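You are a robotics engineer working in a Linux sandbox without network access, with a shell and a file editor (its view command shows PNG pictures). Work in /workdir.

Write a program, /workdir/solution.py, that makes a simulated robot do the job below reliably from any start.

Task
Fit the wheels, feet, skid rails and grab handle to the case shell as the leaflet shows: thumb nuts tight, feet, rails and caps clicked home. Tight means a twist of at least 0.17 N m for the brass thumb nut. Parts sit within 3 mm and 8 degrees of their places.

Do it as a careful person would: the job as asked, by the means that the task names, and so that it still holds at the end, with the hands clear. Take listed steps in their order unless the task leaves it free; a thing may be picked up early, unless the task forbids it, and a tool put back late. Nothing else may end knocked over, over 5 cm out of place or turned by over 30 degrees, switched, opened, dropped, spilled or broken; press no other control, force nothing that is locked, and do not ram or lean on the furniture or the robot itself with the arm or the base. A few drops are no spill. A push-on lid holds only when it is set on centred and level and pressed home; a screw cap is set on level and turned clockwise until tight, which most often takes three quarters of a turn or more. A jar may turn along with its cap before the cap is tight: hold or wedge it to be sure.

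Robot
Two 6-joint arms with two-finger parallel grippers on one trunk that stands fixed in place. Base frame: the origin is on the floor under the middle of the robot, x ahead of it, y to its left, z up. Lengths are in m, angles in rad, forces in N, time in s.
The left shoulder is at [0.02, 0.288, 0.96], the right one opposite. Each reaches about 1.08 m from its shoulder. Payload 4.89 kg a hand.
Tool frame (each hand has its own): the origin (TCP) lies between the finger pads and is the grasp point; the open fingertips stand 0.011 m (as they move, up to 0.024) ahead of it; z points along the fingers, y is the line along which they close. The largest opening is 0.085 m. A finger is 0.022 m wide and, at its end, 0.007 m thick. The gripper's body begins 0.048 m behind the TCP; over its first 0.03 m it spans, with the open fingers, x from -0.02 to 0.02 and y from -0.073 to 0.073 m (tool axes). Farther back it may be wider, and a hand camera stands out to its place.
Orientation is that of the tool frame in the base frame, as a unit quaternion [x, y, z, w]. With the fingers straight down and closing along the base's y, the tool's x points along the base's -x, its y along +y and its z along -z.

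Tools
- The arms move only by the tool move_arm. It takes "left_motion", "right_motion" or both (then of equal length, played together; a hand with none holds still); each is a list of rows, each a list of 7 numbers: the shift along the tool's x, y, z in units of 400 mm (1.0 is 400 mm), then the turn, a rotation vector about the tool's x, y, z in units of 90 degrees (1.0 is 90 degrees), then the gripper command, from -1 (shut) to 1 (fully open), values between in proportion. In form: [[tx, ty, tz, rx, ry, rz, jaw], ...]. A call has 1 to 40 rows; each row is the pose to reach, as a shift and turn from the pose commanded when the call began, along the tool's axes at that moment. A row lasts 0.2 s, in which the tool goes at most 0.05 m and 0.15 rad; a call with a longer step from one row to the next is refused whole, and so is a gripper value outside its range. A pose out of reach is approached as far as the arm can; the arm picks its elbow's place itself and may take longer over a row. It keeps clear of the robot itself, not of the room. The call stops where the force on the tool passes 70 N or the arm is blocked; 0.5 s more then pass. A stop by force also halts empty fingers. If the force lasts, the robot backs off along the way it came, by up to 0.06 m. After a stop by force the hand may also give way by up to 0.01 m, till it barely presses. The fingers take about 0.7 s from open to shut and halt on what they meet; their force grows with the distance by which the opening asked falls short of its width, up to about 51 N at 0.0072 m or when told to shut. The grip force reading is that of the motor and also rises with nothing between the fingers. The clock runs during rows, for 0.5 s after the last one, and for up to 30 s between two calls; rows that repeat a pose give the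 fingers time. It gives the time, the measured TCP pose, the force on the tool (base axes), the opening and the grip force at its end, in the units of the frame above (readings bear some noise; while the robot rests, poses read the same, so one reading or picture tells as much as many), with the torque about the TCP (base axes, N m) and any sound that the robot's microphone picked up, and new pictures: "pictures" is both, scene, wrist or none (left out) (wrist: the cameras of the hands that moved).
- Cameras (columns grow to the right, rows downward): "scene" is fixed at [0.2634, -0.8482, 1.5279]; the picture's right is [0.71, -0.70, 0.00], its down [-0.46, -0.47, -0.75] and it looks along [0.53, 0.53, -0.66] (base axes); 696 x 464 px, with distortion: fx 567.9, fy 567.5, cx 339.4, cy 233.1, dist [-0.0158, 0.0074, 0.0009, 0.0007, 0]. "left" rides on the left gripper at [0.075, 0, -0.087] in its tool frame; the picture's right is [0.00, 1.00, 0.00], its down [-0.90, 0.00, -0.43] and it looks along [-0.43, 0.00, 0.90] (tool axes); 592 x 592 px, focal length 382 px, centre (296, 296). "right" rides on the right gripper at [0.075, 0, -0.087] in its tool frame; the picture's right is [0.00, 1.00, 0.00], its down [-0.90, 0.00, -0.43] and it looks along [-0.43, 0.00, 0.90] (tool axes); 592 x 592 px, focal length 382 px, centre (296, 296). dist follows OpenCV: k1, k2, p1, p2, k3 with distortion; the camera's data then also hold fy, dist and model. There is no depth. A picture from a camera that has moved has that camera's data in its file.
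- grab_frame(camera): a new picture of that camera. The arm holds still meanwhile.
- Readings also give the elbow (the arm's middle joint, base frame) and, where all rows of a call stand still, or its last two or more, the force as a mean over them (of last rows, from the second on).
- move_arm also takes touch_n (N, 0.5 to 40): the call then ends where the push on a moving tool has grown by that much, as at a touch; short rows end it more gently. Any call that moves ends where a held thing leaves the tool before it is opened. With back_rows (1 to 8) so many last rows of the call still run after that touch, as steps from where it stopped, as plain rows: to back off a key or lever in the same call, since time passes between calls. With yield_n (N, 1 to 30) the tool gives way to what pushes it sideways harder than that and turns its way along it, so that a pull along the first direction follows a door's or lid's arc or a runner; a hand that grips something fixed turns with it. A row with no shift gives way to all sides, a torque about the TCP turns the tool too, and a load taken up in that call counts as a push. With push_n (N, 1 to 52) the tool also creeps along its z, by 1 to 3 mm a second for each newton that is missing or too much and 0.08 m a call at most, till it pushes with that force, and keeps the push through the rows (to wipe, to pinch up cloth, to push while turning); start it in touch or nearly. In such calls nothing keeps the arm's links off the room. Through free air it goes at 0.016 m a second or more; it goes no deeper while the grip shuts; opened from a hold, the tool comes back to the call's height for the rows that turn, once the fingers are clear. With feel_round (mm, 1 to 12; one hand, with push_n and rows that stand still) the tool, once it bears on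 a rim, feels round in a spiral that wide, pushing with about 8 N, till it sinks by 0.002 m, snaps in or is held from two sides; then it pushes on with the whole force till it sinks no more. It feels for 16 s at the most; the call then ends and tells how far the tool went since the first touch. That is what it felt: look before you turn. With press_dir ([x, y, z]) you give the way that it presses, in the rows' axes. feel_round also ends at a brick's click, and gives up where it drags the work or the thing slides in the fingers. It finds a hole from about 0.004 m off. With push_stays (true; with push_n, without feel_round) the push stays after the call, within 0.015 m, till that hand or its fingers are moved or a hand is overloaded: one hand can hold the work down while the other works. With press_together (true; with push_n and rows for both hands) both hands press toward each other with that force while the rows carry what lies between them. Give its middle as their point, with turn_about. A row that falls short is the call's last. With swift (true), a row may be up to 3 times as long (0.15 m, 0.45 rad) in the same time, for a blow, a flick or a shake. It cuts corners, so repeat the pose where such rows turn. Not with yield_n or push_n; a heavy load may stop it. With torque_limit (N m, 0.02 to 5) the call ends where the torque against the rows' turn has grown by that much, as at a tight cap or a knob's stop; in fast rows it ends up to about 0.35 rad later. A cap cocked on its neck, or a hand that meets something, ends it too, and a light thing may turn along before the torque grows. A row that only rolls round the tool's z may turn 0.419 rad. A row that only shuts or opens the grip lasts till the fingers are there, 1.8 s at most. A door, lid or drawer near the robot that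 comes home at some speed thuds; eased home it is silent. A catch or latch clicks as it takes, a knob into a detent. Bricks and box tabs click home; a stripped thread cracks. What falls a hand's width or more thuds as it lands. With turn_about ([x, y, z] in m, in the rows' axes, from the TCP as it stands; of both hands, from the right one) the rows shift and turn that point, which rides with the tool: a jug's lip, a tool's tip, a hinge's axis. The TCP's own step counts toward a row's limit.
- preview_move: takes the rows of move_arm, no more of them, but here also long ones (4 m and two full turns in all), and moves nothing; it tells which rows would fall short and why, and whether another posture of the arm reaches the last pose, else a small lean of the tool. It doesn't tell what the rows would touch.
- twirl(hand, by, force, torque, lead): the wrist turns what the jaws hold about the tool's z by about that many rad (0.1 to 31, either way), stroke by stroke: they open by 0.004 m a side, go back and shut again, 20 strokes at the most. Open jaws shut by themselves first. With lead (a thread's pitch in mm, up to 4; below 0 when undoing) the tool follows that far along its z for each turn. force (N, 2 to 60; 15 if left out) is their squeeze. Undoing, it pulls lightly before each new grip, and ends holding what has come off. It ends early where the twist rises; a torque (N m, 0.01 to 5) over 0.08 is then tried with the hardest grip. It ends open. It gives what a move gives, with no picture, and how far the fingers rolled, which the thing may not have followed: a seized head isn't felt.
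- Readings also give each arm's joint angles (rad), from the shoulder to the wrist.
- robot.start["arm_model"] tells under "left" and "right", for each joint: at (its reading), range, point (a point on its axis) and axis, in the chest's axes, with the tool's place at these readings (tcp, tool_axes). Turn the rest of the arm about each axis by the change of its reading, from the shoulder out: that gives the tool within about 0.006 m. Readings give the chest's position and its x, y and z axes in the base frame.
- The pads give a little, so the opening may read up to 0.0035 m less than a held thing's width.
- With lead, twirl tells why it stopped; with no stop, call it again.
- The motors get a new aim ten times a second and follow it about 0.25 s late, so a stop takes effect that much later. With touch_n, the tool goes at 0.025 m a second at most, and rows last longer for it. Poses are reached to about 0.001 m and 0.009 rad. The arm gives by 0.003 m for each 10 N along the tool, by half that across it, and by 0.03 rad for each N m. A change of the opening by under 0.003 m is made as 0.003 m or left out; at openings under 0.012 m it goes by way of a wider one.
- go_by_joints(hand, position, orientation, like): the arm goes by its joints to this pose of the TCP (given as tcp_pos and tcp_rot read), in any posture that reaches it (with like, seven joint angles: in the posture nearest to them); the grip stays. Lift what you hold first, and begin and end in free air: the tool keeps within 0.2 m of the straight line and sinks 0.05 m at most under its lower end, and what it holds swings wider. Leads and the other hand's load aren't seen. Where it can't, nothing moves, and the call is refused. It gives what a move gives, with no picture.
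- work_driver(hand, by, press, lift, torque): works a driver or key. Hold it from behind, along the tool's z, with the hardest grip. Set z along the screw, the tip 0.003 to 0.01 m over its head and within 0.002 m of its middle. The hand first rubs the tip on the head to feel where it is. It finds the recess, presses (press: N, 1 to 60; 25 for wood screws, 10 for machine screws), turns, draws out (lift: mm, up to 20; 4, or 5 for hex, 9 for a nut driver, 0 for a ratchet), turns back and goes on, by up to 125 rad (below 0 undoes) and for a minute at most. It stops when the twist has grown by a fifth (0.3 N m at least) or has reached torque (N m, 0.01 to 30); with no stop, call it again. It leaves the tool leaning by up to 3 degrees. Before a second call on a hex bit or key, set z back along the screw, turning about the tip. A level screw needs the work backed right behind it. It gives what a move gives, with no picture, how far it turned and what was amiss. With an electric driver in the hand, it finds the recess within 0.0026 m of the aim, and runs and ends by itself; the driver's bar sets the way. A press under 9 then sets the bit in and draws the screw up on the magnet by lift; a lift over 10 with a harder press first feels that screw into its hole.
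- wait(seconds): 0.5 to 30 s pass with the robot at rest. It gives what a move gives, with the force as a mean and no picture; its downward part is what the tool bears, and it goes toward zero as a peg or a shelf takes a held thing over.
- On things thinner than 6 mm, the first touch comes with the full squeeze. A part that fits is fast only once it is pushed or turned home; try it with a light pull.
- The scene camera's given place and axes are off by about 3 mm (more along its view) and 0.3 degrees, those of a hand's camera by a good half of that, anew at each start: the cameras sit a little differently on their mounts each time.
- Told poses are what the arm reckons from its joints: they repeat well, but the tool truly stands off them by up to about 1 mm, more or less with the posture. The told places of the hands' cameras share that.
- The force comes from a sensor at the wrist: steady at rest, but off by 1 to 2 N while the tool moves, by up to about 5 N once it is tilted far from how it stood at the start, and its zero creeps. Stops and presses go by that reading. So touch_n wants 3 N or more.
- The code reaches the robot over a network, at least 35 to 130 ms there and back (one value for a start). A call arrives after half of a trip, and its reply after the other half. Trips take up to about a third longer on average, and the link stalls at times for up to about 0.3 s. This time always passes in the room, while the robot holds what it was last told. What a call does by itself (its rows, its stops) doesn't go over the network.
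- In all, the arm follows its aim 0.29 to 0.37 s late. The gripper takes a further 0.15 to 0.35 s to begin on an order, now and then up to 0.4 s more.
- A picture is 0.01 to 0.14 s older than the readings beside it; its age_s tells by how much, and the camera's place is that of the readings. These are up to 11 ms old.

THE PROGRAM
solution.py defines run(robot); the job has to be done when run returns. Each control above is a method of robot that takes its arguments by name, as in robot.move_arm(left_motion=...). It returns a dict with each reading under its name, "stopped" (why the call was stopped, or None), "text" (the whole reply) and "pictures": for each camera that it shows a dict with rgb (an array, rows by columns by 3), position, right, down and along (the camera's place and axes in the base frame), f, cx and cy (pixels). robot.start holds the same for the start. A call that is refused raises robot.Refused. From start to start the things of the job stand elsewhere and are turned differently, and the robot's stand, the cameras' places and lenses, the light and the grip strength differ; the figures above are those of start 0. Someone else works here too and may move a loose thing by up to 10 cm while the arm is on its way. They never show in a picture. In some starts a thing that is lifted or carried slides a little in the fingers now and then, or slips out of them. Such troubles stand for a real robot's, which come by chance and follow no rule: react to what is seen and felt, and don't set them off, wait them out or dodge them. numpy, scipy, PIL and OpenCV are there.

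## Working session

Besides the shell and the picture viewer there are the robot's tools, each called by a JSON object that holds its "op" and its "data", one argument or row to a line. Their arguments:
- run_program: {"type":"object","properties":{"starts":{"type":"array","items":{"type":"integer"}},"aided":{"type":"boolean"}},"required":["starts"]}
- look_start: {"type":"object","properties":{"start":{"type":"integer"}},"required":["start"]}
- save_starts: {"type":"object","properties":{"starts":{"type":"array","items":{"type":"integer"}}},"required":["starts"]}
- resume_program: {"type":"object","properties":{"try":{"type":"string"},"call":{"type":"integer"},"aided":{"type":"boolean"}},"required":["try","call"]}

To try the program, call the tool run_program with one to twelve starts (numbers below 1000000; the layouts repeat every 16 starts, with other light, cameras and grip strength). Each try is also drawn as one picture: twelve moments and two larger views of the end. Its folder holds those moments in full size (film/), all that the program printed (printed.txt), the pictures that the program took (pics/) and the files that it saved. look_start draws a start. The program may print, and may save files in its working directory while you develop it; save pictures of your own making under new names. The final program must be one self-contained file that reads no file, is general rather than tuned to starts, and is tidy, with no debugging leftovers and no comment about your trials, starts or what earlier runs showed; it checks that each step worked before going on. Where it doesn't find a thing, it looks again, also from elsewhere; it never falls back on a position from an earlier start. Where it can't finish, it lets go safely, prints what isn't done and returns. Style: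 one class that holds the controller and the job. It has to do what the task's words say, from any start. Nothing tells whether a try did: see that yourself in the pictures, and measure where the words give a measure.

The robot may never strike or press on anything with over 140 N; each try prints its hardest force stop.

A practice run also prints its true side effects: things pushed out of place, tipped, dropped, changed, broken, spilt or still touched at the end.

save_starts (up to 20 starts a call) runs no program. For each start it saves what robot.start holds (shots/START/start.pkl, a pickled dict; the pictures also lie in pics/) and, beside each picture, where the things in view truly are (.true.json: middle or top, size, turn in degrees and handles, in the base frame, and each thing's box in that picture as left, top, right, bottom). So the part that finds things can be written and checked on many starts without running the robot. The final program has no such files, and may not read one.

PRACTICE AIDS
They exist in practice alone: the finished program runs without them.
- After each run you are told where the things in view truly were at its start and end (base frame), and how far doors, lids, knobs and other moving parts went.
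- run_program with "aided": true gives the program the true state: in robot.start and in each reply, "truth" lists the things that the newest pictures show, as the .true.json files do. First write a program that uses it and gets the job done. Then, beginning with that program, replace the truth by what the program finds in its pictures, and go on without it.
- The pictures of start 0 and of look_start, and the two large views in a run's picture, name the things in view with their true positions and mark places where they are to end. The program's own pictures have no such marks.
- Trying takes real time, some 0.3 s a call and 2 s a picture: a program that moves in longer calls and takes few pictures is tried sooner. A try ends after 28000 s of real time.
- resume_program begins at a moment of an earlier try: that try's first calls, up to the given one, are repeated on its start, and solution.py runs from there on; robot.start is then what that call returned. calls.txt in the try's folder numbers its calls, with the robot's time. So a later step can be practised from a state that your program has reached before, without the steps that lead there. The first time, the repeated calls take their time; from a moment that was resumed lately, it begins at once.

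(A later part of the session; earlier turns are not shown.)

```bash
cd /workdir && ls && wc -l src/*.py && cat src/a_geo.py src/b_arm.py
```

```text
base.py
build.py
cal.py
dev.py
devwrap.py
ed.py
kin_test.py
lg.sh
meas.py
o0.txt
pics
runs
shots
solution.py
src
start0
t.py
t2.py
v
vt.py
x1.py
x2.py
x3.py
x4.py
x5.py
x6.py
  210 src/a_geo.py
   90 src/b_arm.py
  140 src/c_kit.py
  269 src/d_see.py
  141 src/e_plan.py
  372 src/f_job.py
  483 src/g_job.py
 1705 total
"""Fits wheels, feet, skid rails and grab handle to a case shell, in the leaflet's order.

The hand cameras find every part by its colour and measure it by fitting the edges of its shape. The shell is slid
to where the arms reach all its studs. Each part is then picked up, measured in the fingers, lined up with its seat,
let down by touch, pressed or screwed home, and checked in a picture.
"""
import math
from functools import lru_cache
from itertools import product
from types import SimpleNamespace as Record

import cv2
import numpy as np
from scipy.spatial import ConvexHull, KDTree
from scipy.spatial.transform import Rotation

MM = 0.001
DEGREE = math.pi / 180
EX, EY, EZ = np.eye(3)
HANDS = ('left', 'right')


# ---------------------------------------------------------------- poses

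def frame(position=(0, 0, 0), axes=None):
    pose = np.eye(4)
    pose[:3, 3] = position
    if axes is not None:
        pose[:3, :3] = axes
    return pose


def turn(vector):
    return cv2.Rodrigues(np.asarray(vector, float))[0]


def turn_vector(axes):
    return Rotation.from_matrix(axes).as_rotvec()


def spin(angle, axis=EZ):
    return frame(axes=turn(axis * angle))


def inverse(pose):
    return frame(-pose[:3, :3].T @ pose[:3, 3], pose[:3, :3].T)


def apply(pose, points):
    return np.asarray(points) @ pose[:3, :3].T + pose[:3, 3]


def shifted(pose, shift):
    moved = np.array(pose)
    moved[..., :3, 3] += shift
    return moved


def turned(pose, vector, centre):
    """The pose turned about a point."""
    axes = turn(vector)
    return frame(centre + axes @ (pose[:3, 3] - centre), axes @ pose[:3, :3])


def unit(vector):
    return vector / np.linalg.norm(vector, axis=-1, keepdims=True)


def swing(start, end):
    """The shortest turn that brings one direction to another."""
    axis = np.cross(start, end)
    sine = np.linalg.norm(axis)
    return (axis / sine if sine > 1e-9 else EY) * math.atan2(sine, start @ end)


def line(start, end, step=45 * MM, angle=0.13):
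    """Poses on the straight way from one pose to another, the first left out."""
    shift, vector = end[:3, 3] - start[:3, 3], turn_vector(end[:3, :3] @ start[:3, :3].T)
    count = math.ceil(max(np.linalg.norm(shift) / step, np.linalg.norm(vector) / angle, 0.5))
    return [frame(start[:3, 3] + shift * k / count, turn(vector * k / count) @ start[:3, :3])
            for k in range(1, count + 1)]


# ---------------------------------------------------------------- shapes (given in mm)

def box(x0, x1, y0, y1, z0, z1):
    return np.array([(x, y, z) for x in (x0, x1) for y in (y0, y1) for z in (z0, z1)], float)


def ring(radius, z, x=0, y=0, sides=40):
    angle = np.arange(sides) * 2 * np.pi / sides
    return np.c_[x + radius * np.cos(angle), y + radius * np.sin(angle), np.full(sides, z)]


def lathe(profile, x=0, y=0, sides=40):
    return np.vstack([ring(radius, z, x, y, sides) for radius, z in profile])


def rectangle(x0, x1, y0, y1, z):
    return np.array([(x0, y0, z), (x1, y0, z), (x1, y1, z), (x0, y1, z)], float)


def rounded(half_x, half_y, corner, z0, z1, fillet):
    """A block with round corners and a round top edge."""
    levels = [(corner, z0)] + [(corner - fillet * (1 - math.cos(a)) + 0.01, z1 - fillet * (1 - math.sin(a)))
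                               for a in np.linspace(0, np.pi / 2, 6)]
    return np.vstack([lathe(levels, sx * (half_x - corner), sy * (half_y - corner), 28)
                      for sx in (-1, 1) for sy in (-1, 1)])


def mirrored(solids, axis):
    """The solids and their mirror images across one axis."""
    return list(solids) + [solid * (1 - 2 * axis) for solid in solids]


def depth_in(planes, points):
    """How far points lie outside a convex solid; below zero inside."""
    return (points @ planes[:, :3].T + planes[:, 3]).max(-1)


def outside(body, points):
    return np.min([depth_in(planes, points) for planes in body.planes], axis=0)


def lattice(low, high, step):
    """Evenly spread points that fill a box."""
    axes = [np.linspace(a, b, math.ceil((b - a) / step) + 1) for a, b in zip(low, high)]
    return np.stack(np.meshgrid(*axes, indexing='ij'), -1).reshape(-1, len(axes))


def solid_body(solids):
    """A body of convex solids."""
    hulls = [ConvexHull(points * MM) for points in solids]
    corners = [hull.points[hull.vertices] for hull in hulls]
    middles = [(c.min(0) + c.max(0)) / 2 for c in corners]
    vertices = np.vstack(corners)
    middle = (vertices.min(0) + vertices.max(0)) / 2
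    return Record(hulls=hulls, planes=[np.unique(hull.equations.round(7), axis=0) for hull in hulls],
                  corners=corners, middles=middles, vertices=vertices, middle=middle,
                  radii=[np.linalg.norm(c - m, axis=1).max() for c, m in zip(corners, middles)],
                  radius=np.linalg.norm(vertices - middle, axis=1).max())


def edged_body(solids, marks=(), faint=(), step=1.5):
    """A body with sample points on its edges and on the marks on its faces. Faint solids show no usable edges."""
    body = solid_body(list(solids) + list(faint))
    samples = []

    def sample(a, b, face_a, face_b, sharp, least=0.0):
        count = max(1, round(np.linalg.norm(b - a) / (step * MM)))
        along = (np.arange(count)[:, None] + 0.5) / count
        weight = max(np.linalg.norm(b - a) / count / (step * MM), least)
        return np.c_[a + along * (b - a), np.tile(np.r_[unit(b - a), face_a, face_b, sharp, weight], (count, 1))]

    for index, hull in enumerate(body.hulls[:len(solids)]):
        own = []
        for face, (corners, neighbours) in enumerate(zip(hull.simplices, hull.neighbors)):
            for k, other in enumerate(neighbours):
                bend = hull.equations[face, :3] @ hull.equations[other, :3]
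                if other > face and bend < 0.99999:
                    a, b = hull.points[np.delete(corners, k)]
                    own.append(sample(a, b, hull.equations[face, :3], hull.equations[other, :3], bend < 0.85))
        own = np.vstack(own)
        for other, planes in enumerate(body.planes):
            if other != index:
                own = own[depth_in(planes, own[:, :3]) > 0.05 * MM]
        samples.append(own)
    for outline, normal in marks:
        samples += [sample(a * MM, b * MM, normal, normal, True, 0.6) for a, b in zip(outline, np.roll(outline, 1, 0))]
    samples = np.vstack(samples)
    body.points, body.tangents, body.face_a, body.face_b = np.split(samples[:, :12], 4, axis=1)
    body.sharp, body.weights = samples[:, 12] > 0, samples[:, 13]
    return body


def skin(solids, step):
    """Points spread over the faces of convex solids."""
    points = []
    for hull in solid_body(solids).hulls:
        for a, b, c in hull.points[hull.simplices]:
            count = math.ceil(max(np.linalg.norm(side) for side in (b - a, c - a, c - b)) / (step * MM))
            points += [a + (i * (b - a) + j * (c - a)) / count for i in range(count + 1) for j in range(count + 1 - i)]
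    points = np.array(points)
    return points[np.unique(np.round(points / (0.7 * step * MM)), axis=0, return_index=True)[1]]


def hidden(points, eye, body, pose, margin=-0.15 * MM):
    """Which points the body, grown by the margin, hides from the eye."""
    back = inverse(pose)
    points, eye = apply(back, points), apply(back, eye)
    rays = points - eye
    squares = (rays ** 2).sum(1)

    def passing(middle, radius):
        closest = np.clip(rays @ (middle - eye) / squares, 0, 1)
        return ((eye + closest[:, None] * rays - middle) ** 2).sum(1) < (radius + 2 * abs(margin)) ** 2

    result = np.zeros(len(points), bool)
    if not passing(body.middle, body.radius).any():
        return result
    for planes, middle, radius in zip(body.planes, body.middles, body.radii):
        near = np.flatnonzero(passing(middle, radius) & ~result)
        if len(near):
            start = planes[:, :3] @ eye + planes[:, 3] - margin
            slope = rays[near] @ planes[:, :3].T
            crossing = -start / np.where(np.abs(slope) < 1e-12, 1e-12, slope)
            enter = np.where(slope < 0, crossing, 0).max(1)
            leave = np.where(slope >= 0, crossing, 1).min(1)
            result[near] = enter < np.minimum(leave, 1)
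    return result


# ---------------------------------------------------------------- the arms

ARM_BASE = np.array([0.06, -0.42, 0.96])
UPPER_ARM, FOREARM, SIDE_STEP, WRIST, HAND = 0.425, 0.392, 0.134, 0.1, 0.242
JOINT_LOW = np.array([-2.8, -1.5, 0.25, -1.0, 0.4, -2.9])
JOINT_HIGH = np.array([2.8, 1.85, 2.7, 3.0, 2.75, 2.9])
MIRROR = {'left': np.array([1.0, -1, 1]), 'right': np.ones(3)}
FULL_OPENING = 85 * MM
CAMERA = np.array([75, 0, -87]) * MM
DOWN = turn(EY * math.pi)


def arm_posture(hand, poses):
    """For tool poses, the joint angles (NaN out of reach) and the places of the wrist's three housings."""
    mirror = MIRROR[hand]
    axes = poses[..., :3, :3] * np.outer(mirror, mirror)
    ahead = axes[..., 2]
    outer = poses[..., :3, 3] * mirror - ARM_BASE - HAND * ahead
    with np.errstate(invalid='ignore'):
        pan = np.arctan2(outer[..., 1], outer[..., 0]) - np.arcsin(SIDE_STEP / np.hypot(outer[..., 0], outer[..., 1]))
        out = np.stack([np.cos(pan), np.sin(pan), 0 * pan], -1)
        side = np.cross(EZ, out)
        link = unit(np.cross(ahead, side))
        inner = outer - WRIST * link
        far, high = (inner * out).sum(-1), inner[..., 2]
        elbow = np.arccos((far ** 2 + high ** 2 - UPPER_ARM ** 2 - FOREARM ** 2) / (2 * UPPER_ARM * FOREARM))
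        lift = np.arctan2(far, high) - np.arctan2(FOREARM * np.sin(elbow), UPPER_ARM + FOREARM * np.cos(elbow))
        joints = np.stack([pan, lift, elbow, lift + elbow - np.arctan2(-link[..., 2], (link * out).sum(-1)),
                           np.arccos((ahead * side).sum(-1)),
                           np.arctan2((link * axes[..., 1]).sum(-1), -(link * axes[..., 0]).sum(-1))], -1)
    return joints, (np.stack([outer, inner, inner - SIDE_STEP * side], -2) + ARM_BASE) * mirror


def tool_pose(hand, joints):
    pan, lift, elbow, tilt, bend, roll = joints
    out, side = np.array([math.cos(pan), math.sin(pan), 0]), np.array([-math.sin(pan), math.cos(pan), 0])
    link = math.cos(lift + elbow - tilt) * out - math.sin(lift + elbow - tilt) * EZ
    ahead = math.cos(bend) * side + math.sin(bend) * np.cross(side, link)
    across = -math.cos(roll) * link - math.sin(roll) * np.cross(ahead, link)
    position = ARM_BASE + SIDE_STEP * side + WRIST * link + HAND * ahead
    for length, angle in ((UPPER_ARM, lift), (FOREARM, lift + elbow)):
        position = position + length * (math.sin(angle) * out + math.cos(angle) * EZ)
    mirror = MIRROR[hand]
    return frame(position * mirror, np.c_[across, np.cross(ahead, across), ahead] * np.outer(mirror, mirror))


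def reachable(hand, poses):
    joints = arm_posture(hand, poses)[0]
    return ((joints > JOINT_LOW) & (joints < JOINT_HIGH)).all(-1)


def within_reach(hand, pose):
    """The pose, drawn level toward the arm's base until the arm spans the distance."""
    inward = unit((ARM_BASE * MIRROR[hand] - pose[:3, 3]) * (1, 1, 0))
    options = shifted(np.tile(pose, (200, 1, 1)), np.arange(200)[:, None] * 2 * MM * inward)
    return options[np.argmax(arm_posture(hand, options)[0][:, 2] > JOINT_LOW[2] - 0.05)]


def fingertip(opening):
    """How far the fingertips stand ahead of the tool's origin."""
    return math.sqrt((57.1 * MM) ** 2 - (opening / 2 - 4.9 * MM) ** 2) - 32.9 * MM


@lru_cache(None)
def gripper_solids(millimetres):
    """The fingers at an opening, and the rest of the hand."""
    half, tip = millimetres / 2, fingertip(millimetres * MM) / MM
    knuckle = [(13, half + 2, tip - 38), (13, half + 14, tip - 38), (13, half + 30, tip - 44),
               (18, half + 2, tip - 55), (13, half + 31, tip - 52), (19.5, 7, -80),
               (14, 61 + 0.08 * millimetres, -60 - 0.33 * millimetres)]
    fingers = [box(-11, 11, half, half + 7, tip - 37.5, tip), box(-7.5, 7.5, half + 5, half + 12, tip - 40, tip - 7)]
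    rest_of_hand = [np.vstack([rectangle(-20, 20, -21, 21, -48), box(-30, 30, -40, 40, -105, -78)]),
                    lathe([(38, -200), (38, -100)], sides=12), box(-56, -30, -16, 16, -126, -79),
                    np.array([(x, y, z) for y in (-16, 16) for x, z in ((64, -91), (84, -80), (100, -108), (79, -119))])]
    return mirrored(fingers, EY), mirrored([np.vstack(mirrored([np.array(knuckle)], EX))], EY) + rest_of_hand


@lru_cache(None)
def gripper_body(millimetres):
    """What of the hand can stand in its camera's picture."""
    fingers, others = gripper_solids(millimetres)
    return solid_body(fingers + others[:3])


@lru_cache(None)
def gripper_points(millimetres):
    fingers, others = gripper_solids(millimetres)
    return skin(fingers, 5), skin(others, 10)
```

```bash
cd /workdir && cat src/c_kit.py src/d_see.py
```

```text
# ---------------------------------------------------------------- the kit (given in mm)

TABLE = 0.74
SHELL_TOP = 40
UNSEEN, BLUE, DARK, GREY, WHITE, TEAL, RED, ORANGE, BRASS, WOOD = range(10)
STUDS = [(x, y) for x in (-135.5, 135.5) for y in (-24.2, 80)]
STUD_HOLES = [(0, -52.1), (0, 52.1)]
WHEEL_PLACES = [(x, 27.9) for x in (-135.5, 135.5)]
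FOOT_PEGS = [(x, -76) for x in (-135.5, 135.5)]
HANDLE_PEGS = [(x, -68.1) for x in (-54.2, 54.2)]
RAIL_PEGS = [(x, y) for x in (-72.5, 72.5) for y in (-12, 68)]
PEGS = [(FOOT_PEGS, 6, 54), (HANDLE_PEGS, 4, 55.7), (RAIL_PEGS, 3.2, 48)]
TYRE = ((32, 3), (31.7, 6.5), (30.8, 8.8), (29.5, 10.2), (27.8, 11), (26, 11.1))
HALF_TURN = [spin(0), spin(math.pi)]
CORNERS = (0, -5, 5, -9, 9)
ROUND = [spin(k * 15 * DEGREE) for k in range(24)]


def holes(radius, places, top, bottom=0):
    return [(ring(radius, z, x, y, 24), normal) for x, y in places for z, normal in ((top, EZ), (bottom, -EZ))]


def pegs(places, radius, top, bottom=38):
    return [lathe([(radius, bottom), (radius, top - 2), (radius - 1.1, top)], x, y, 16) for x, y in places]


def seats(places, height, axes=None):
    return [frame(np.array([x, y, height]) * MM, axes) for x, y in places]


def rest(body, up):
    """The pose of a body that lies on the table with one of its directions upward."""
    axes = turn(swing(unit(np.array(up, float)), EZ))
    middle = axes @ body.middle
    return frame((-middle[0], -middle[1], TABLE - (body.vertices @ axes[2]).min()), axes)


def grip(point, across, width, bites, asides=(0,), angles=range(0, 360, 5)):
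    """The ways to pinch a thing at a point: tool poses in its frame, from some angles round the line along which the
    fingers close, with the fingertips so many mm past the point and so many aside of it."""
    across, holds, costs = unit(np.array(across, float)), [], []
    first = -EZ if abs(across[2]) < 0.5 else EX
    for angle, bite, aside, side in product(angles, bites, asides, (across, -across)):
        ahead = turn(across * angle * DEGREE) @ first
        holds.append(frame(np.array(point) * MM, np.c_[np.cross(side, ahead), side, ahead])
                     @ frame((aside * MM, 0, bite * MM - fingertip(width * MM))))
        costs.append(0.4 * bites.index(bite) / len(bites) + 0.04 * abs(aside))
    return Record(point=np.array(point) * MM, width=width * MM, holds=np.array(holds), costs=np.array(costs))


def tipped(degrees):
    return math.sin(degrees * DEGREE), 0, math.cos(degrees * DEGREE)


def turns_matter(sort, pose):
    """Whether a thing in this pose looks different when it is turned about the upright."""
    return len(sort.spins) <= 2 or abs(pose[2, 2]) < 0.99


def same_way_up(sort, pose, other):
    return max((pose @ symmetry)[2, :3] @ other[2, :3] for symmetry in sort.spins) > math.cos(12 * DEGREE)


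def kind(name, body, colours, count, ups, stages=(), level=0, trim=(), drop=0, clicks=(), **facts):
    """One sort of thing. It rests with one of its ups upward, and comes with the first, so many mm above the table.
    A fallen one is righted by way of the stages, the nearest to its first way first. It is seated with the first of
    its grips."""
    return Record(name=name, body=body, colours=colours, trim=trim, count=count, drop=drop, clicks=clicks,
                  rests=[rest(body, up) for up in ups], stages=[rest(body, up) for up in (ups[0], *stages)],
                  comes=shifted(rest(body, ups[0]), EZ * level * MM), **facts)


SHELL = kind(
    'shell', edged_body(
        [rounded(170, 102, 21.5, 0, 40, 6.5)] + pegs(STUDS, 3.1, 91.1, 81),
        [(rectangle(-35.3, 35.3, 24.9, 55.4, 40), EZ)]
        + [(ring(radius - 1.25, top, x, y, 20), EZ) for places, radius, top in PEGS for x, y in places],
        pegs(STUDS, 2.9, 83) + [peg for sizes in PEGS for peg in pegs(*sizes)], step=2.5),
    (TEAL,), 1, [EZ], trim=(WHITE, DARK, GREY, ORANGE, BRASS, RED), spins=[spin(0)],
    grips=[grip((x, y, 62), EX, 40, (10, 4)) for x, y in WHEEL_PLACES])
KEEPER_RACK = Record(
    name='keeper rack', colours=(WOOD,), trim=(),
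    body=solid_body([box(-86, 86, -71, 71, 0, 5)] + mirrored([box(-81, 81, 37, 47, 5, 17)], EY)))
WHEEL_RACK = Record(
    name='wheel rack', colours=(WOOD,), trim=(),
    body=solid_body([box(-86, 86, -41, 41, 0, 6)] + mirrored([box(30, 60, -23, 23, 5, 12)], EX)))
HOUSING = kind(
    'housing', edged_body(
        mirrored([box(-20, 20, 36.2, 66, 0, 38.6)], EY) + mirrored([box(13.1, 20, -4.7, 4.7, 0, 29.6)], EX)
        + mirrored(mirrored([box(13.1, 20, 4.7, 36.2, 0, 38.6)], EX), EY), holes(4, STUD_HOLES, 38.6)),
    (DARK,), 2, [EZ, -EZ, EX, EY], [EY], spins=HALF_TURN, seats=seats(WHEEL_PLACES, SHELL_TOP),
    entry=51.1, slack=3, grips=[grip((0, 0, 22), EX, 40, (10, 4)), grip((0, 0, 19.3), EZ, 38.6, (10, 4))])
WHEEL = kind(
    'wheel', edged_body(
        [lathe([(radius, side * z) for radius, z in TYRE for side in (-1, 1)], sides=60),
         lathe([(3.9, -18.8), (3.9, 18.8)], sides=20)],
        holes(21.3, [(0, 0)], 11.1, -11.1)),
    (ORANGE,), 2, [EX, tipped(17.5)], level=8, trim=(GREY, DARK, WHITE),
    spins=ROUND + [pose @ spin(math.pi, EX) for pose in ROUND],
    seats=seats(WHEEL_PLACES, 73.5, turn(-EY * math.pi / 2)),
    entry=9, slack=6.5, grips=[grip((0, 0, 0), EZ, 22, (-11, -14)), grip((0, 0, 0), EY, 64, (8, 4))])
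KEEPER = kind(
    'keeper', edged_body(
        mirrored([box(-20, 20, 34.6, 66.1, 0, 4.8)], EY) + mirrored([box(13.1, 20, -34.6, 34.6, 0, 4.8)], EX),
        holes(3.8, STUD_HOLES, 4.8)),
    (GREY,), 2, [EZ], level=17, spins=HALF_TURN, seats=seats(WHEEL_PLACES, 78.6),
    entry=12.5, slack=8, drop=4, grips=[grip((0, 0, 2.5), EX, 40, (5, 3, 1.5, 0))])
NUT = kind(
    'thumb nut', edged_body([lathe([(12.5, 4.3), (12.5, 11.1), (12, 12)])],
                            holes(3.25, [(0, 0)], 12) + [(ring(7, 0, sides=24), -EZ)],
                            [lathe([(7, 0), (7, 4.7)], sides=24)], step=1),
    (BRASS,), 4, [EZ, -EZ, EX], [tipped(35), tipped(68), EX], spins=ROUND, seats=seats(STUDS, 83.6),
    entry=7.5, slack=9, grips=[grip((0, 0, 8), EY, 24, (6, 4, 2), angles=[0]),
                               grip((0, 0, 8), EY, 24, (5, 3, 1.5), CORNERS)])
FOOT = kind(
    'foot', edged_body([lathe([(14.9, 0), (14.9, 12), (12.4, 58.3), (12.4, 63.2), (9.55, 66)])],
                       [(ring(6.5, 0), -EZ)], step=1),
    (DARK,), 2, [(1, 0, -0.057), EZ, -EZ], trim=(GREY,), spins=ROUND, seats=seats(FOOT_PEGS, SHELL_TOP),
    entry=14, slack=9, clicks=[(0, 0, 66)], grips=[grip((0, 0, 36), EY, 27.5, (10, 6, 3))])
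RAIL = kind(
    'rail', edged_body([np.vstack([box(-8, 8, -60, 60, 0, 9), rounded(8, 60, 3, 9, 15.7, 3)])],
                       [(ring(3.5, 0, 0, y), -EZ) for y in (-40, 40)]),
    (GREY, DARK), 2, [EZ, -EZ, EX, EY], [EY], spins=HALF_TURN, seats=seats([(-72.5, 28), (72.5, 28)], SHELL_TOP),
    entry=8, slack=5, clicks=[(0, 0, 15.7), (0, 40, 15.7), (0, -40, 15.7)],
    grips=[grip((0, 0, 9), EX, 16, (5, 3, 1, -1, -3)), grip((0, 0, 8), EZ, 15.7, (5, 2, -1))])
HANDLE = kind(
    'handle', edged_body(
        mirrored([box(33, 67, -12, 12, 0, 5), box(33, 40, -10, 10, 5, 26)], EX)
        + [np.vstack([box(-40, 40, -10, 10, 26, 31.5), rectangle(-38, 38, -8, 8, 33.5)])],
        holes(4.5, [(-54.2, 0), (54.2, 0)], 5)),
    (DARK,), 1, [EZ, -EZ, (0, 1, -0.075)], [(0, 0.3, 1), EY, tipped(70)], spins=HALF_TURN, seats=seats([(0, -68.1)], SHELL_TOP),
    entry=15.7, slack=3, grips=[grip((0, 0, 29), EY, 20, (8, 4)), grip((0, 0, 20), EX, 80, (6, 3, 0), CORNERS)])
CAP = kind(
    'cap', edged_body([lathe([(9, 0), (9, 12.4), (6.6, 15)])], [(ring(4, 0), -EZ)], step=1),
    (RED,), 2, [EZ, -EZ, EX], [tipped(25), EX], trim=(GREY, ORANGE), spins=ROUND, seats=seats(HANDLE_PEGS, 45),
    entry=10.7, slack=7.5, clicks=[(0, 0, 15)],
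    grips=[grip((0, 0, 8), EY, 18, (4, 2, 0), angles=range(-20, 21, 5)), grip((0, 0, 7), EY, 18, (4, 2), CORNERS)])
STEPS = (HOUSING, WHEEL, KEEPER, NUT, FOOT, RAIL, HANDLE, CAP)


# ---------------------------------------------------------------- pictures

TABLE_COLOUR = np.array([158, 176, 190])
GAMMA = (255 * np.linspace(0, 1, 256) ** 1.5).astype(np.float32)


def camera_pose(picture):
    axes = np.array([picture['right'], picture['down'], picture['along']]).T
    return frame(picture['position'], Rotation.from_matrix(axes).as_matrix())


def project(view, points):
    local = apply(inverse(view.pose), points)
    return view.centre + view.f * local[..., :2] / np.maximum(local[..., 2:], 0.01)


def pixels_at(image, where, blend=cv2.INTER_LINEAR):
    where = np.asarray(where, np.float32)
    return cv2.remap(image, where[..., 0], where[..., 1], blend, borderMode=cv2.BORDER_CONSTANT)


def colour_labels(rgb, gain):
    """The name of each pixel's colour, once the gain has taken out the camera's cast."""
    red, green, blue = np.log(cv2.GaussianBlur(rgb.astype(np.float32), (0, 0), 0.9) * gain + 10).transpose(2, 0, 1)
    red, blue = red - green, blue - green
    rules = [(DARK, (green < 3.6) & (red < 0.5)), (TEAL, red < np.where(green > 4.6, -0.26, -0.45)),
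             (RED, (red > 0.4) & (blue > -0.5 * red)),
             (ORANGE, red > 0.42), (BRASS, (blue < -0.85) | (blue < -0.4) & (green > 5.3 + 0.8 * (blue + 0.4))),
             (WOOD, (blue < -0.2) & (red > 0.04) & (green > 3.9)), (BLUE, (blue - red > 0.115) & (green > 4.25)),
             (DARK, green < 4.5), (GREY, green < 5.25)]
    return np.select([rule for _, rule in rules], [name for name, _ in rules], WHITE).astype(np.uint8)


def silhouette(view, body, pose):
    mask = np.zeros(view.rgb.shape[:2], np.uint8)
    for corners in body.corners:
        hull = cv2.convexHull(np.round(16 * project(view, apply(pose, corners))).astype(np.int32))
        cv2.fillConvexPoly(mask, hull, 1, shift=4)
    return mask


def grown(mask, reach):
    """The mask, or the heights, widened by so many cells; narrowed below zero."""
    disc = cv2.getStructuringElement(cv2.MORPH_ELLIPSE, (2 * abs(reach) + 1,) * 2)
    return (cv2.dilate if reach > 0 else cv2.erode)(mask, disc)


def visible_edges(view, body, pose, others):
    """The indices of the body's edge samples that the view shows."""
    eye = view.pose[:3, 3]
    sight = unit(apply(inverse(pose), eye) - body.points)
    a, b = (sight * body.face_a).sum(1), (sight * body.face_b).sum(1)
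    index = np.flatnonzero((a * b < 0) | body.sharp & (np.minimum(a, b) > 0.12))
    points = apply(pose, body.points[index])
    where = project(view, points)
    keep = ((points - eye) @ view.pose[:3, 2] > 0.03) & (where > 8).all(1) & (where < len(view.rgb) - 9).all(1)
    for other, other_pose, margin in [(view.gripper, view.tool, MM), (body, pose, -0.15 * MM), *others]:
        keep[keep] = ~hidden(points[keep], eye, other, other_pose, margin)
    return index[keep]


def edge_offsets(view, body, pose, index, spread):
    """For edge samples: their places, how they move across their edge in the picture for a shift in space, and the
    offset and strength of the best edge that the picture shows near them."""
    points = apply(pose, body.points[index])
    where = project(view, points)
    slopes = np.stack([project(view, points + axis * 0.01 * MM) - where for axis in np.eye(3)], -1) / (0.01 * MM)
    along = unit(np.einsum('nij,nj->ni', slopes, body.tangents[index] @ pose[:3, :3].T) + 1e-9)
    normals = along[:, ::-1] * (-1, 1)
    reach = math.ceil(1.5 * spread) + 2
    offsets = np.arange(-reach, reach + 0.1, 0.5)
    across = where[:, None] + normals[:, None] * offsets[:, None]
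    colour = sum(pixels_at(view.image, across + k * along[:, None]) for k in (-1, 0, 1)) / 3
    strength = np.linalg.norm(colour[:, 4:] - colour[:, :-4], axis=2)
    low, peak, high, offsets = strength[:, :-2], strength[:, 1:-1], strength[:, 2:], offsets[3:-3]
    merit = np.where((peak >= low) & (peak > high), np.sqrt(peak), 0) * np.exp(-0.5 * (offsets / spread) ** 2)
    best = np.arange(len(index)), merit.argmax(1)
    fine = 0.25 * (low[best] - high[best]) / np.minimum(low[best] - 2 * peak[best] + high[best], -1e-6)
    return (points, np.einsum('nij,ni->nj', slopes, normals), offsets[best[1]] + np.clip(fine, -0.25, 0.25),
            np.where(merit[best] > 0, peak[best], 0))


def edge_equations(view, body, pose, index, spread):
    """Weighted equations for the shift and the turn about the base's origin that bring some edge samples onto the
    edges in the picture, and how many of them lie on an edge out of how many."""
    if len(index) < 4:
        return np.zeros((0, 6)), np.zeros(0), np.zeros(2)
    points, slopes, offsets, strength = edge_offsets(view, body, pose, index, spread)
    sight = unit(body.points[index] - apply(inverse(pose), view.pose[:3, 3]))
    lengths = body.weights[index] * np.linalg.norm(np.cross(body.tangents[index], sight), axis=1)
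    clear = np.minimum(strength / 18, 1) * lengths
    weight = clear * np.minimum(strength / 18, 1) / (1 + (offsets / (0.4 * spread)) ** 2) ** 2
    scale = np.sqrt(weight * min(1, 40 / max(weight.sum(), 1))) / (0.25 * spread)
    tally = np.array([(clear * np.exp(-0.5 * (offsets / 0.8) ** 2)).sum(), lengths.sum()])
    return np.c_[slopes, np.cross(points, slopes)] * scale[:, None], offsets * scale, tally


def twist_map(axes, centre):
    """Turns a shift along some axes and a turn about a point into the same motion about the base's origin."""
    return np.block([[axes, np.cross(centre, axes.T).T], [np.zeros((3, 3)), axes]])


def twisted(pose, twist, axes, centre):
    return shifted(turned(pose, axes @ twist[3:], centre), axes @ twist[:3])


def fit_pose(views, body, start, doubt, others=(), axes=np.eye(3), centre=None, spread=6):
    """Fits a body's edges to the views, from a pose whose doubt is given in mm and degrees along and about the axes.
    Gives the pose and the share of its edges that the pictures show."""
    centre = apply(start, body.middle) if centre is None else centre
    stiffness = np.diag(1 / (np.array(doubt) * np.repeat([MM, DEGREE], 3) + 1e-7) ** 2)
    twist, pose, tally = np.zeros(6), start, np.zeros(2)
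    for reach in np.maximum(spread * 0.68 ** np.arange(math.ceil(2.6 * math.log(spread)) + 1), 1.5):
        rows, offsets, tallies = zip(*(edge_equations(view, body, pose, visible_edges(view, body, pose, others), reach)
                                       for view in views))
        rows, tally = np.vstack(rows) @ twist_map(axes, centre + axes @ twist[:3]), sum(tallies)
        twist += np.linalg.solve(rows.T @ rows + stiffness, rows.T @ np.concatenate(offsets) - stiffness @ twist)
        pose = twisted(start, twist, axes, centre)
    return pose, tally[0] / max(tally[1], 15)


def telling_edges(views, body, pose, rival, others):
    """Of the edges that a body has in this pose but not in a rival one, the share that the pictures show."""
    tally = np.array([1.5, 5])
    for view in views:
        index = visible_edges(view, body, pose, others)
        theirs = project(view, apply(rival, body.points[visible_edges(view, body, rival, others)]))
        gaps = KDTree(theirs).query(project(view, apply(pose, body.points[index])))[0]
        tally += edge_equations(view, body, pose, index[gaps > 2.5], 1.5)[2]
    return tally[0] / tally[1]


def colour_match(views, sort, pose, others=()):
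    """How much more the thing's colours fill its outline than they show just outside it."""
    counts, level = np.zeros((2, 2)), apply(pose, sort.body.middle)[2]
    for view in views:
        shape, eye = silhouette(view, sort.body, pose), view.pose[:3, 3]
        for row, zone in zip(counts, (grown(shape, -1), grown(shape, 7) - grown(shape, 3))):
            pixels = np.argwhere(zone)
            stride = 1 + len(pixels) // 500
            pixels = pixels[::stride]
            labels = view.labels[tuple(pixels.T)]
            rays = np.c_[(pixels[:, ::-1] - view.centre) / view.f, np.ones(len(pixels))] @ view.pose[:3, :3].T
            points = eye + rays * (level - eye[2]) / np.minimum(rays[:, 2:], -0.05)
            keep = ~np.isin(labels, (UNSEEN, *sort.trim))
            for other in others:
                keep[keep] = ~hidden(points[keep], eye, *other)
            row += stride * np.isin(labels[keep], sort.colours).sum(), stride * keep.sum()
    inside, around = counts[:, 0] / np.maximum(counts[:, 1], 60)
    return inside - 0.7 * around


# ---------------------------------------------------------------- maps of the table

CELL = 2 * MM
MAP_CORNER = np.array([0.36, -0.96])
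MAP_SHAPE = (490, 900)


def cells(points):
    index = np.rint((points[..., :2] - MAP_CORNER) / CELL).astype(np.int32)
    return np.clip(index[..., 0], 0, MAP_SHAPE[0] - 1), np.clip(index[..., 1], 0, MAP_SHAPE[1] - 1)


def from_above(view, image, height, blend=cv2.INTER_NEAREST):
    """The image laid out on the map, as if all that it shows lay at one height."""
    ground = np.array([[0, CELL, MAP_CORNER[0]], [CELL, 0, MAP_CORNER[1]], [0, 0, height], [0, 0, 1]])
    lens = np.array([[view.f, 0, view.centre[0]], [0, view.f, view.centre[1]], [0, 0, 1]])
    return cv2.warpPerspective(image, lens @ inverse(view.pose)[:3] @ ground, MAP_SHAPE[::-1],
                               flags=blend | cv2.WARP_INVERSE_MAP)


def colour_share(views, colours, against, height):
    """For each cell at a height, the share of the views that see these colours there rather than the others."""
    votes = np.zeros(256, np.uint8)
    votes[list(against)] = 1
    votes[list(colours)] = 17
    seen = sum(cv2.LUT(from_above(view, view.labels, height), votes) for view in views[-15:])
    return (seen >> 4) / ((seen & 15) + np.float32(0.2))


def largest_patch(mask):
    """The convex hull of the mask's largest patch."""
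    outlines = cv2.findContours(mask.astype(np.uint8), cv2.RETR_EXTERNAL, cv2.CHAIN_APPROX_SIMPLE)[0]
    hull = np.zeros(MAP_SHAPE, np.uint8)
    if outlines:
        cv2.fillConvexPoly(hull, cv2.convexHull(max(outlines, key=cv2.contourArea)), 1)
    return hull


def likely_poses(views, sort, resting, area):
    """Where the colours on the map look like a thing that rests in this way, best first."""
    vertices = apply(resting, sort.body.vertices)
    low, high = vertices.min(0), vertices.max(0)
    step = max(CELL, math.sqrt(np.prod((high - low)[:2])) / 30)
    plane = lattice(low[:2] - 3 * step, high[:2] + 3 * step, step)
    heights = low[2] + (SHELL_TOP * MM if sort is SHELL else high[2] - low[2]) * np.array([0.1, 0.5, 0.9])
    gaps = [outside(sort.body, apply(inverse(resting), np.c_[plane, np.full(len(plane), z)])) for z in heights]
    sides = ConvexHull(vertices[:, :2]).equations
    nearest = (plane @ sides[:, :2].T + sides[:, 2]).max(1)
    shares = [colour_share(views, sort.colours, (BLUE, WOOD, TEAL), z) for z in heights]
    inside = [thinned(plane[gap < -0.5 * MM], 60) for gap in gaps]
    border = thinned(plane[(nearest > 2 * MM) & (nearest < 3 * step)], 80)
    stride = round(step / CELL)
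    near = grown((np.min(shares, axis=0) > 0.4).astype(np.uint8), 6) & area
    spots = np.argwhere(near[::stride, ::stride]) * stride
    places, starts = spots * CELL + MAP_CORNER, spots @ (MAP_SHAPE[1], 1)
    yaws = np.arange(0, 180 if turns_matter(sort, resting) else 1, 6) * DEGREE
    scores = np.zeros((len(yaws), len(places)))
    for score, yaw in zip(scores, yaws):
        for share, points in zip(shares, inside):
            for pattern, weight in ((points, 1 / sum(map(len, inside))), (border, -1 / (len(shares) * len(border)))):
                offsets = np.rint(pattern @ turn(-EZ * yaw)[:2, :2] / CELL).astype(int) @ (MAP_SHAPE[1], 1)
                score += weight * share.take(offsets[:, None] + starts, mode='clip').sum(0)
    best, found = scores.max(0, initial=0), []
    while len(found) < sort.count + 3 and best.max(initial=0) > 0.3:
        k = best.argmax()
        found.append(shifted(spin(yaws[scores[:, k].argmax()]) @ resting, np.r_[places[k], 0]))
        best[np.linalg.norm(places - places[k], axis=1) < max(0.7 * sort.body.radius, 15 * MM)] = 0
    return found


def thinned(points, count):
    return points[np.random.default_rng(0).permutation(len(points))[:count]]


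def stamp(heights, body, pose):
    """Raises the map of heights to the body's top."""
    back = inverse(pose)
    for planes, corners in zip(body.planes, body.corners):
        rows, columns = cells(apply(pose, corners))
        window = np.s_[rows.min():rows.max() + 1, columns.min():columns.max() + 1]
        faces = planes @ back
        level = np.moveaxis(np.mgrid[window], 0, -1) * CELL + MAP_CORNER
        rising = np.where(np.abs(faces[:, 2]) < 1e-6, 1e-6, faces[:, 2])
        limits = (0.4 * MM - level @ faces[:, :2].T - faces[:, 3]) / rising
        top, bottom = limits[..., rising > 0].min(-1), limits[..., rising < 0].max(-1)
        heights[window] = np.maximum(heights[window], np.where(top > bottom, top - 0.4 * MM, 0))


def outline(body, pose):
    """Points round a body, seen from above."""
    points = apply(pose, body.vertices)[:, :2]
    corners = points[ConvexHull(points).vertices]
    points = np.vstack([np.linspace(a, b, math.ceil(np.linalg.norm(b - a) / (10 * MM)), endpoint=False)
                        for a, b in zip(corners, np.roll(corners, 1, 0))])
    return points[np.unique(np.round(points / (6 * MM)), axis=0, return_index=True)[1]]


def footprint(body, pose):
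    mask = np.zeros(MAP_SHAPE, np.uint8)
    cv2.fillConvexPoly(mask, cv2.convexHull(np.stack(cells(apply(pose, body.vertices))[::-1], -1)), 1)
    return mask


def find_racks(views, area):
    """The wooden racks on which the keepers and the wheels come."""
    wood = (colour_share(views, (WOOD,), (BLUE, TEAL), TABLE + 5 * MM) > 0.6).astype(np.uint8) & area
    wood = grown(grown(grown(grown(wood, -1), 1), 14), -14)
    racks = []
    for patch in cv2.findContours(wood, cv2.RETR_EXTERNAL, cv2.CHAIN_APPROX_SIMPLE)[0]:
        corners = cv2.boxPoints(cv2.minAreaRect(patch))[:, ::-1] * CELL + MAP_CORNER
        short, long = sorted(np.diff(corners[:3], axis=0), key=np.linalg.norm)
        if np.linalg.norm(short) > 50 * MM and np.linalg.norm(long) > 120 * MM:
            racks.append(Record(sort=KEEPER_RACK if np.linalg.norm(short) > 110 * MM else WHEEL_RACK,
                                pose=shifted(spin(math.atan2(long[1], long[0])), (*corners.mean(0), TABLE))))
    return racks
```

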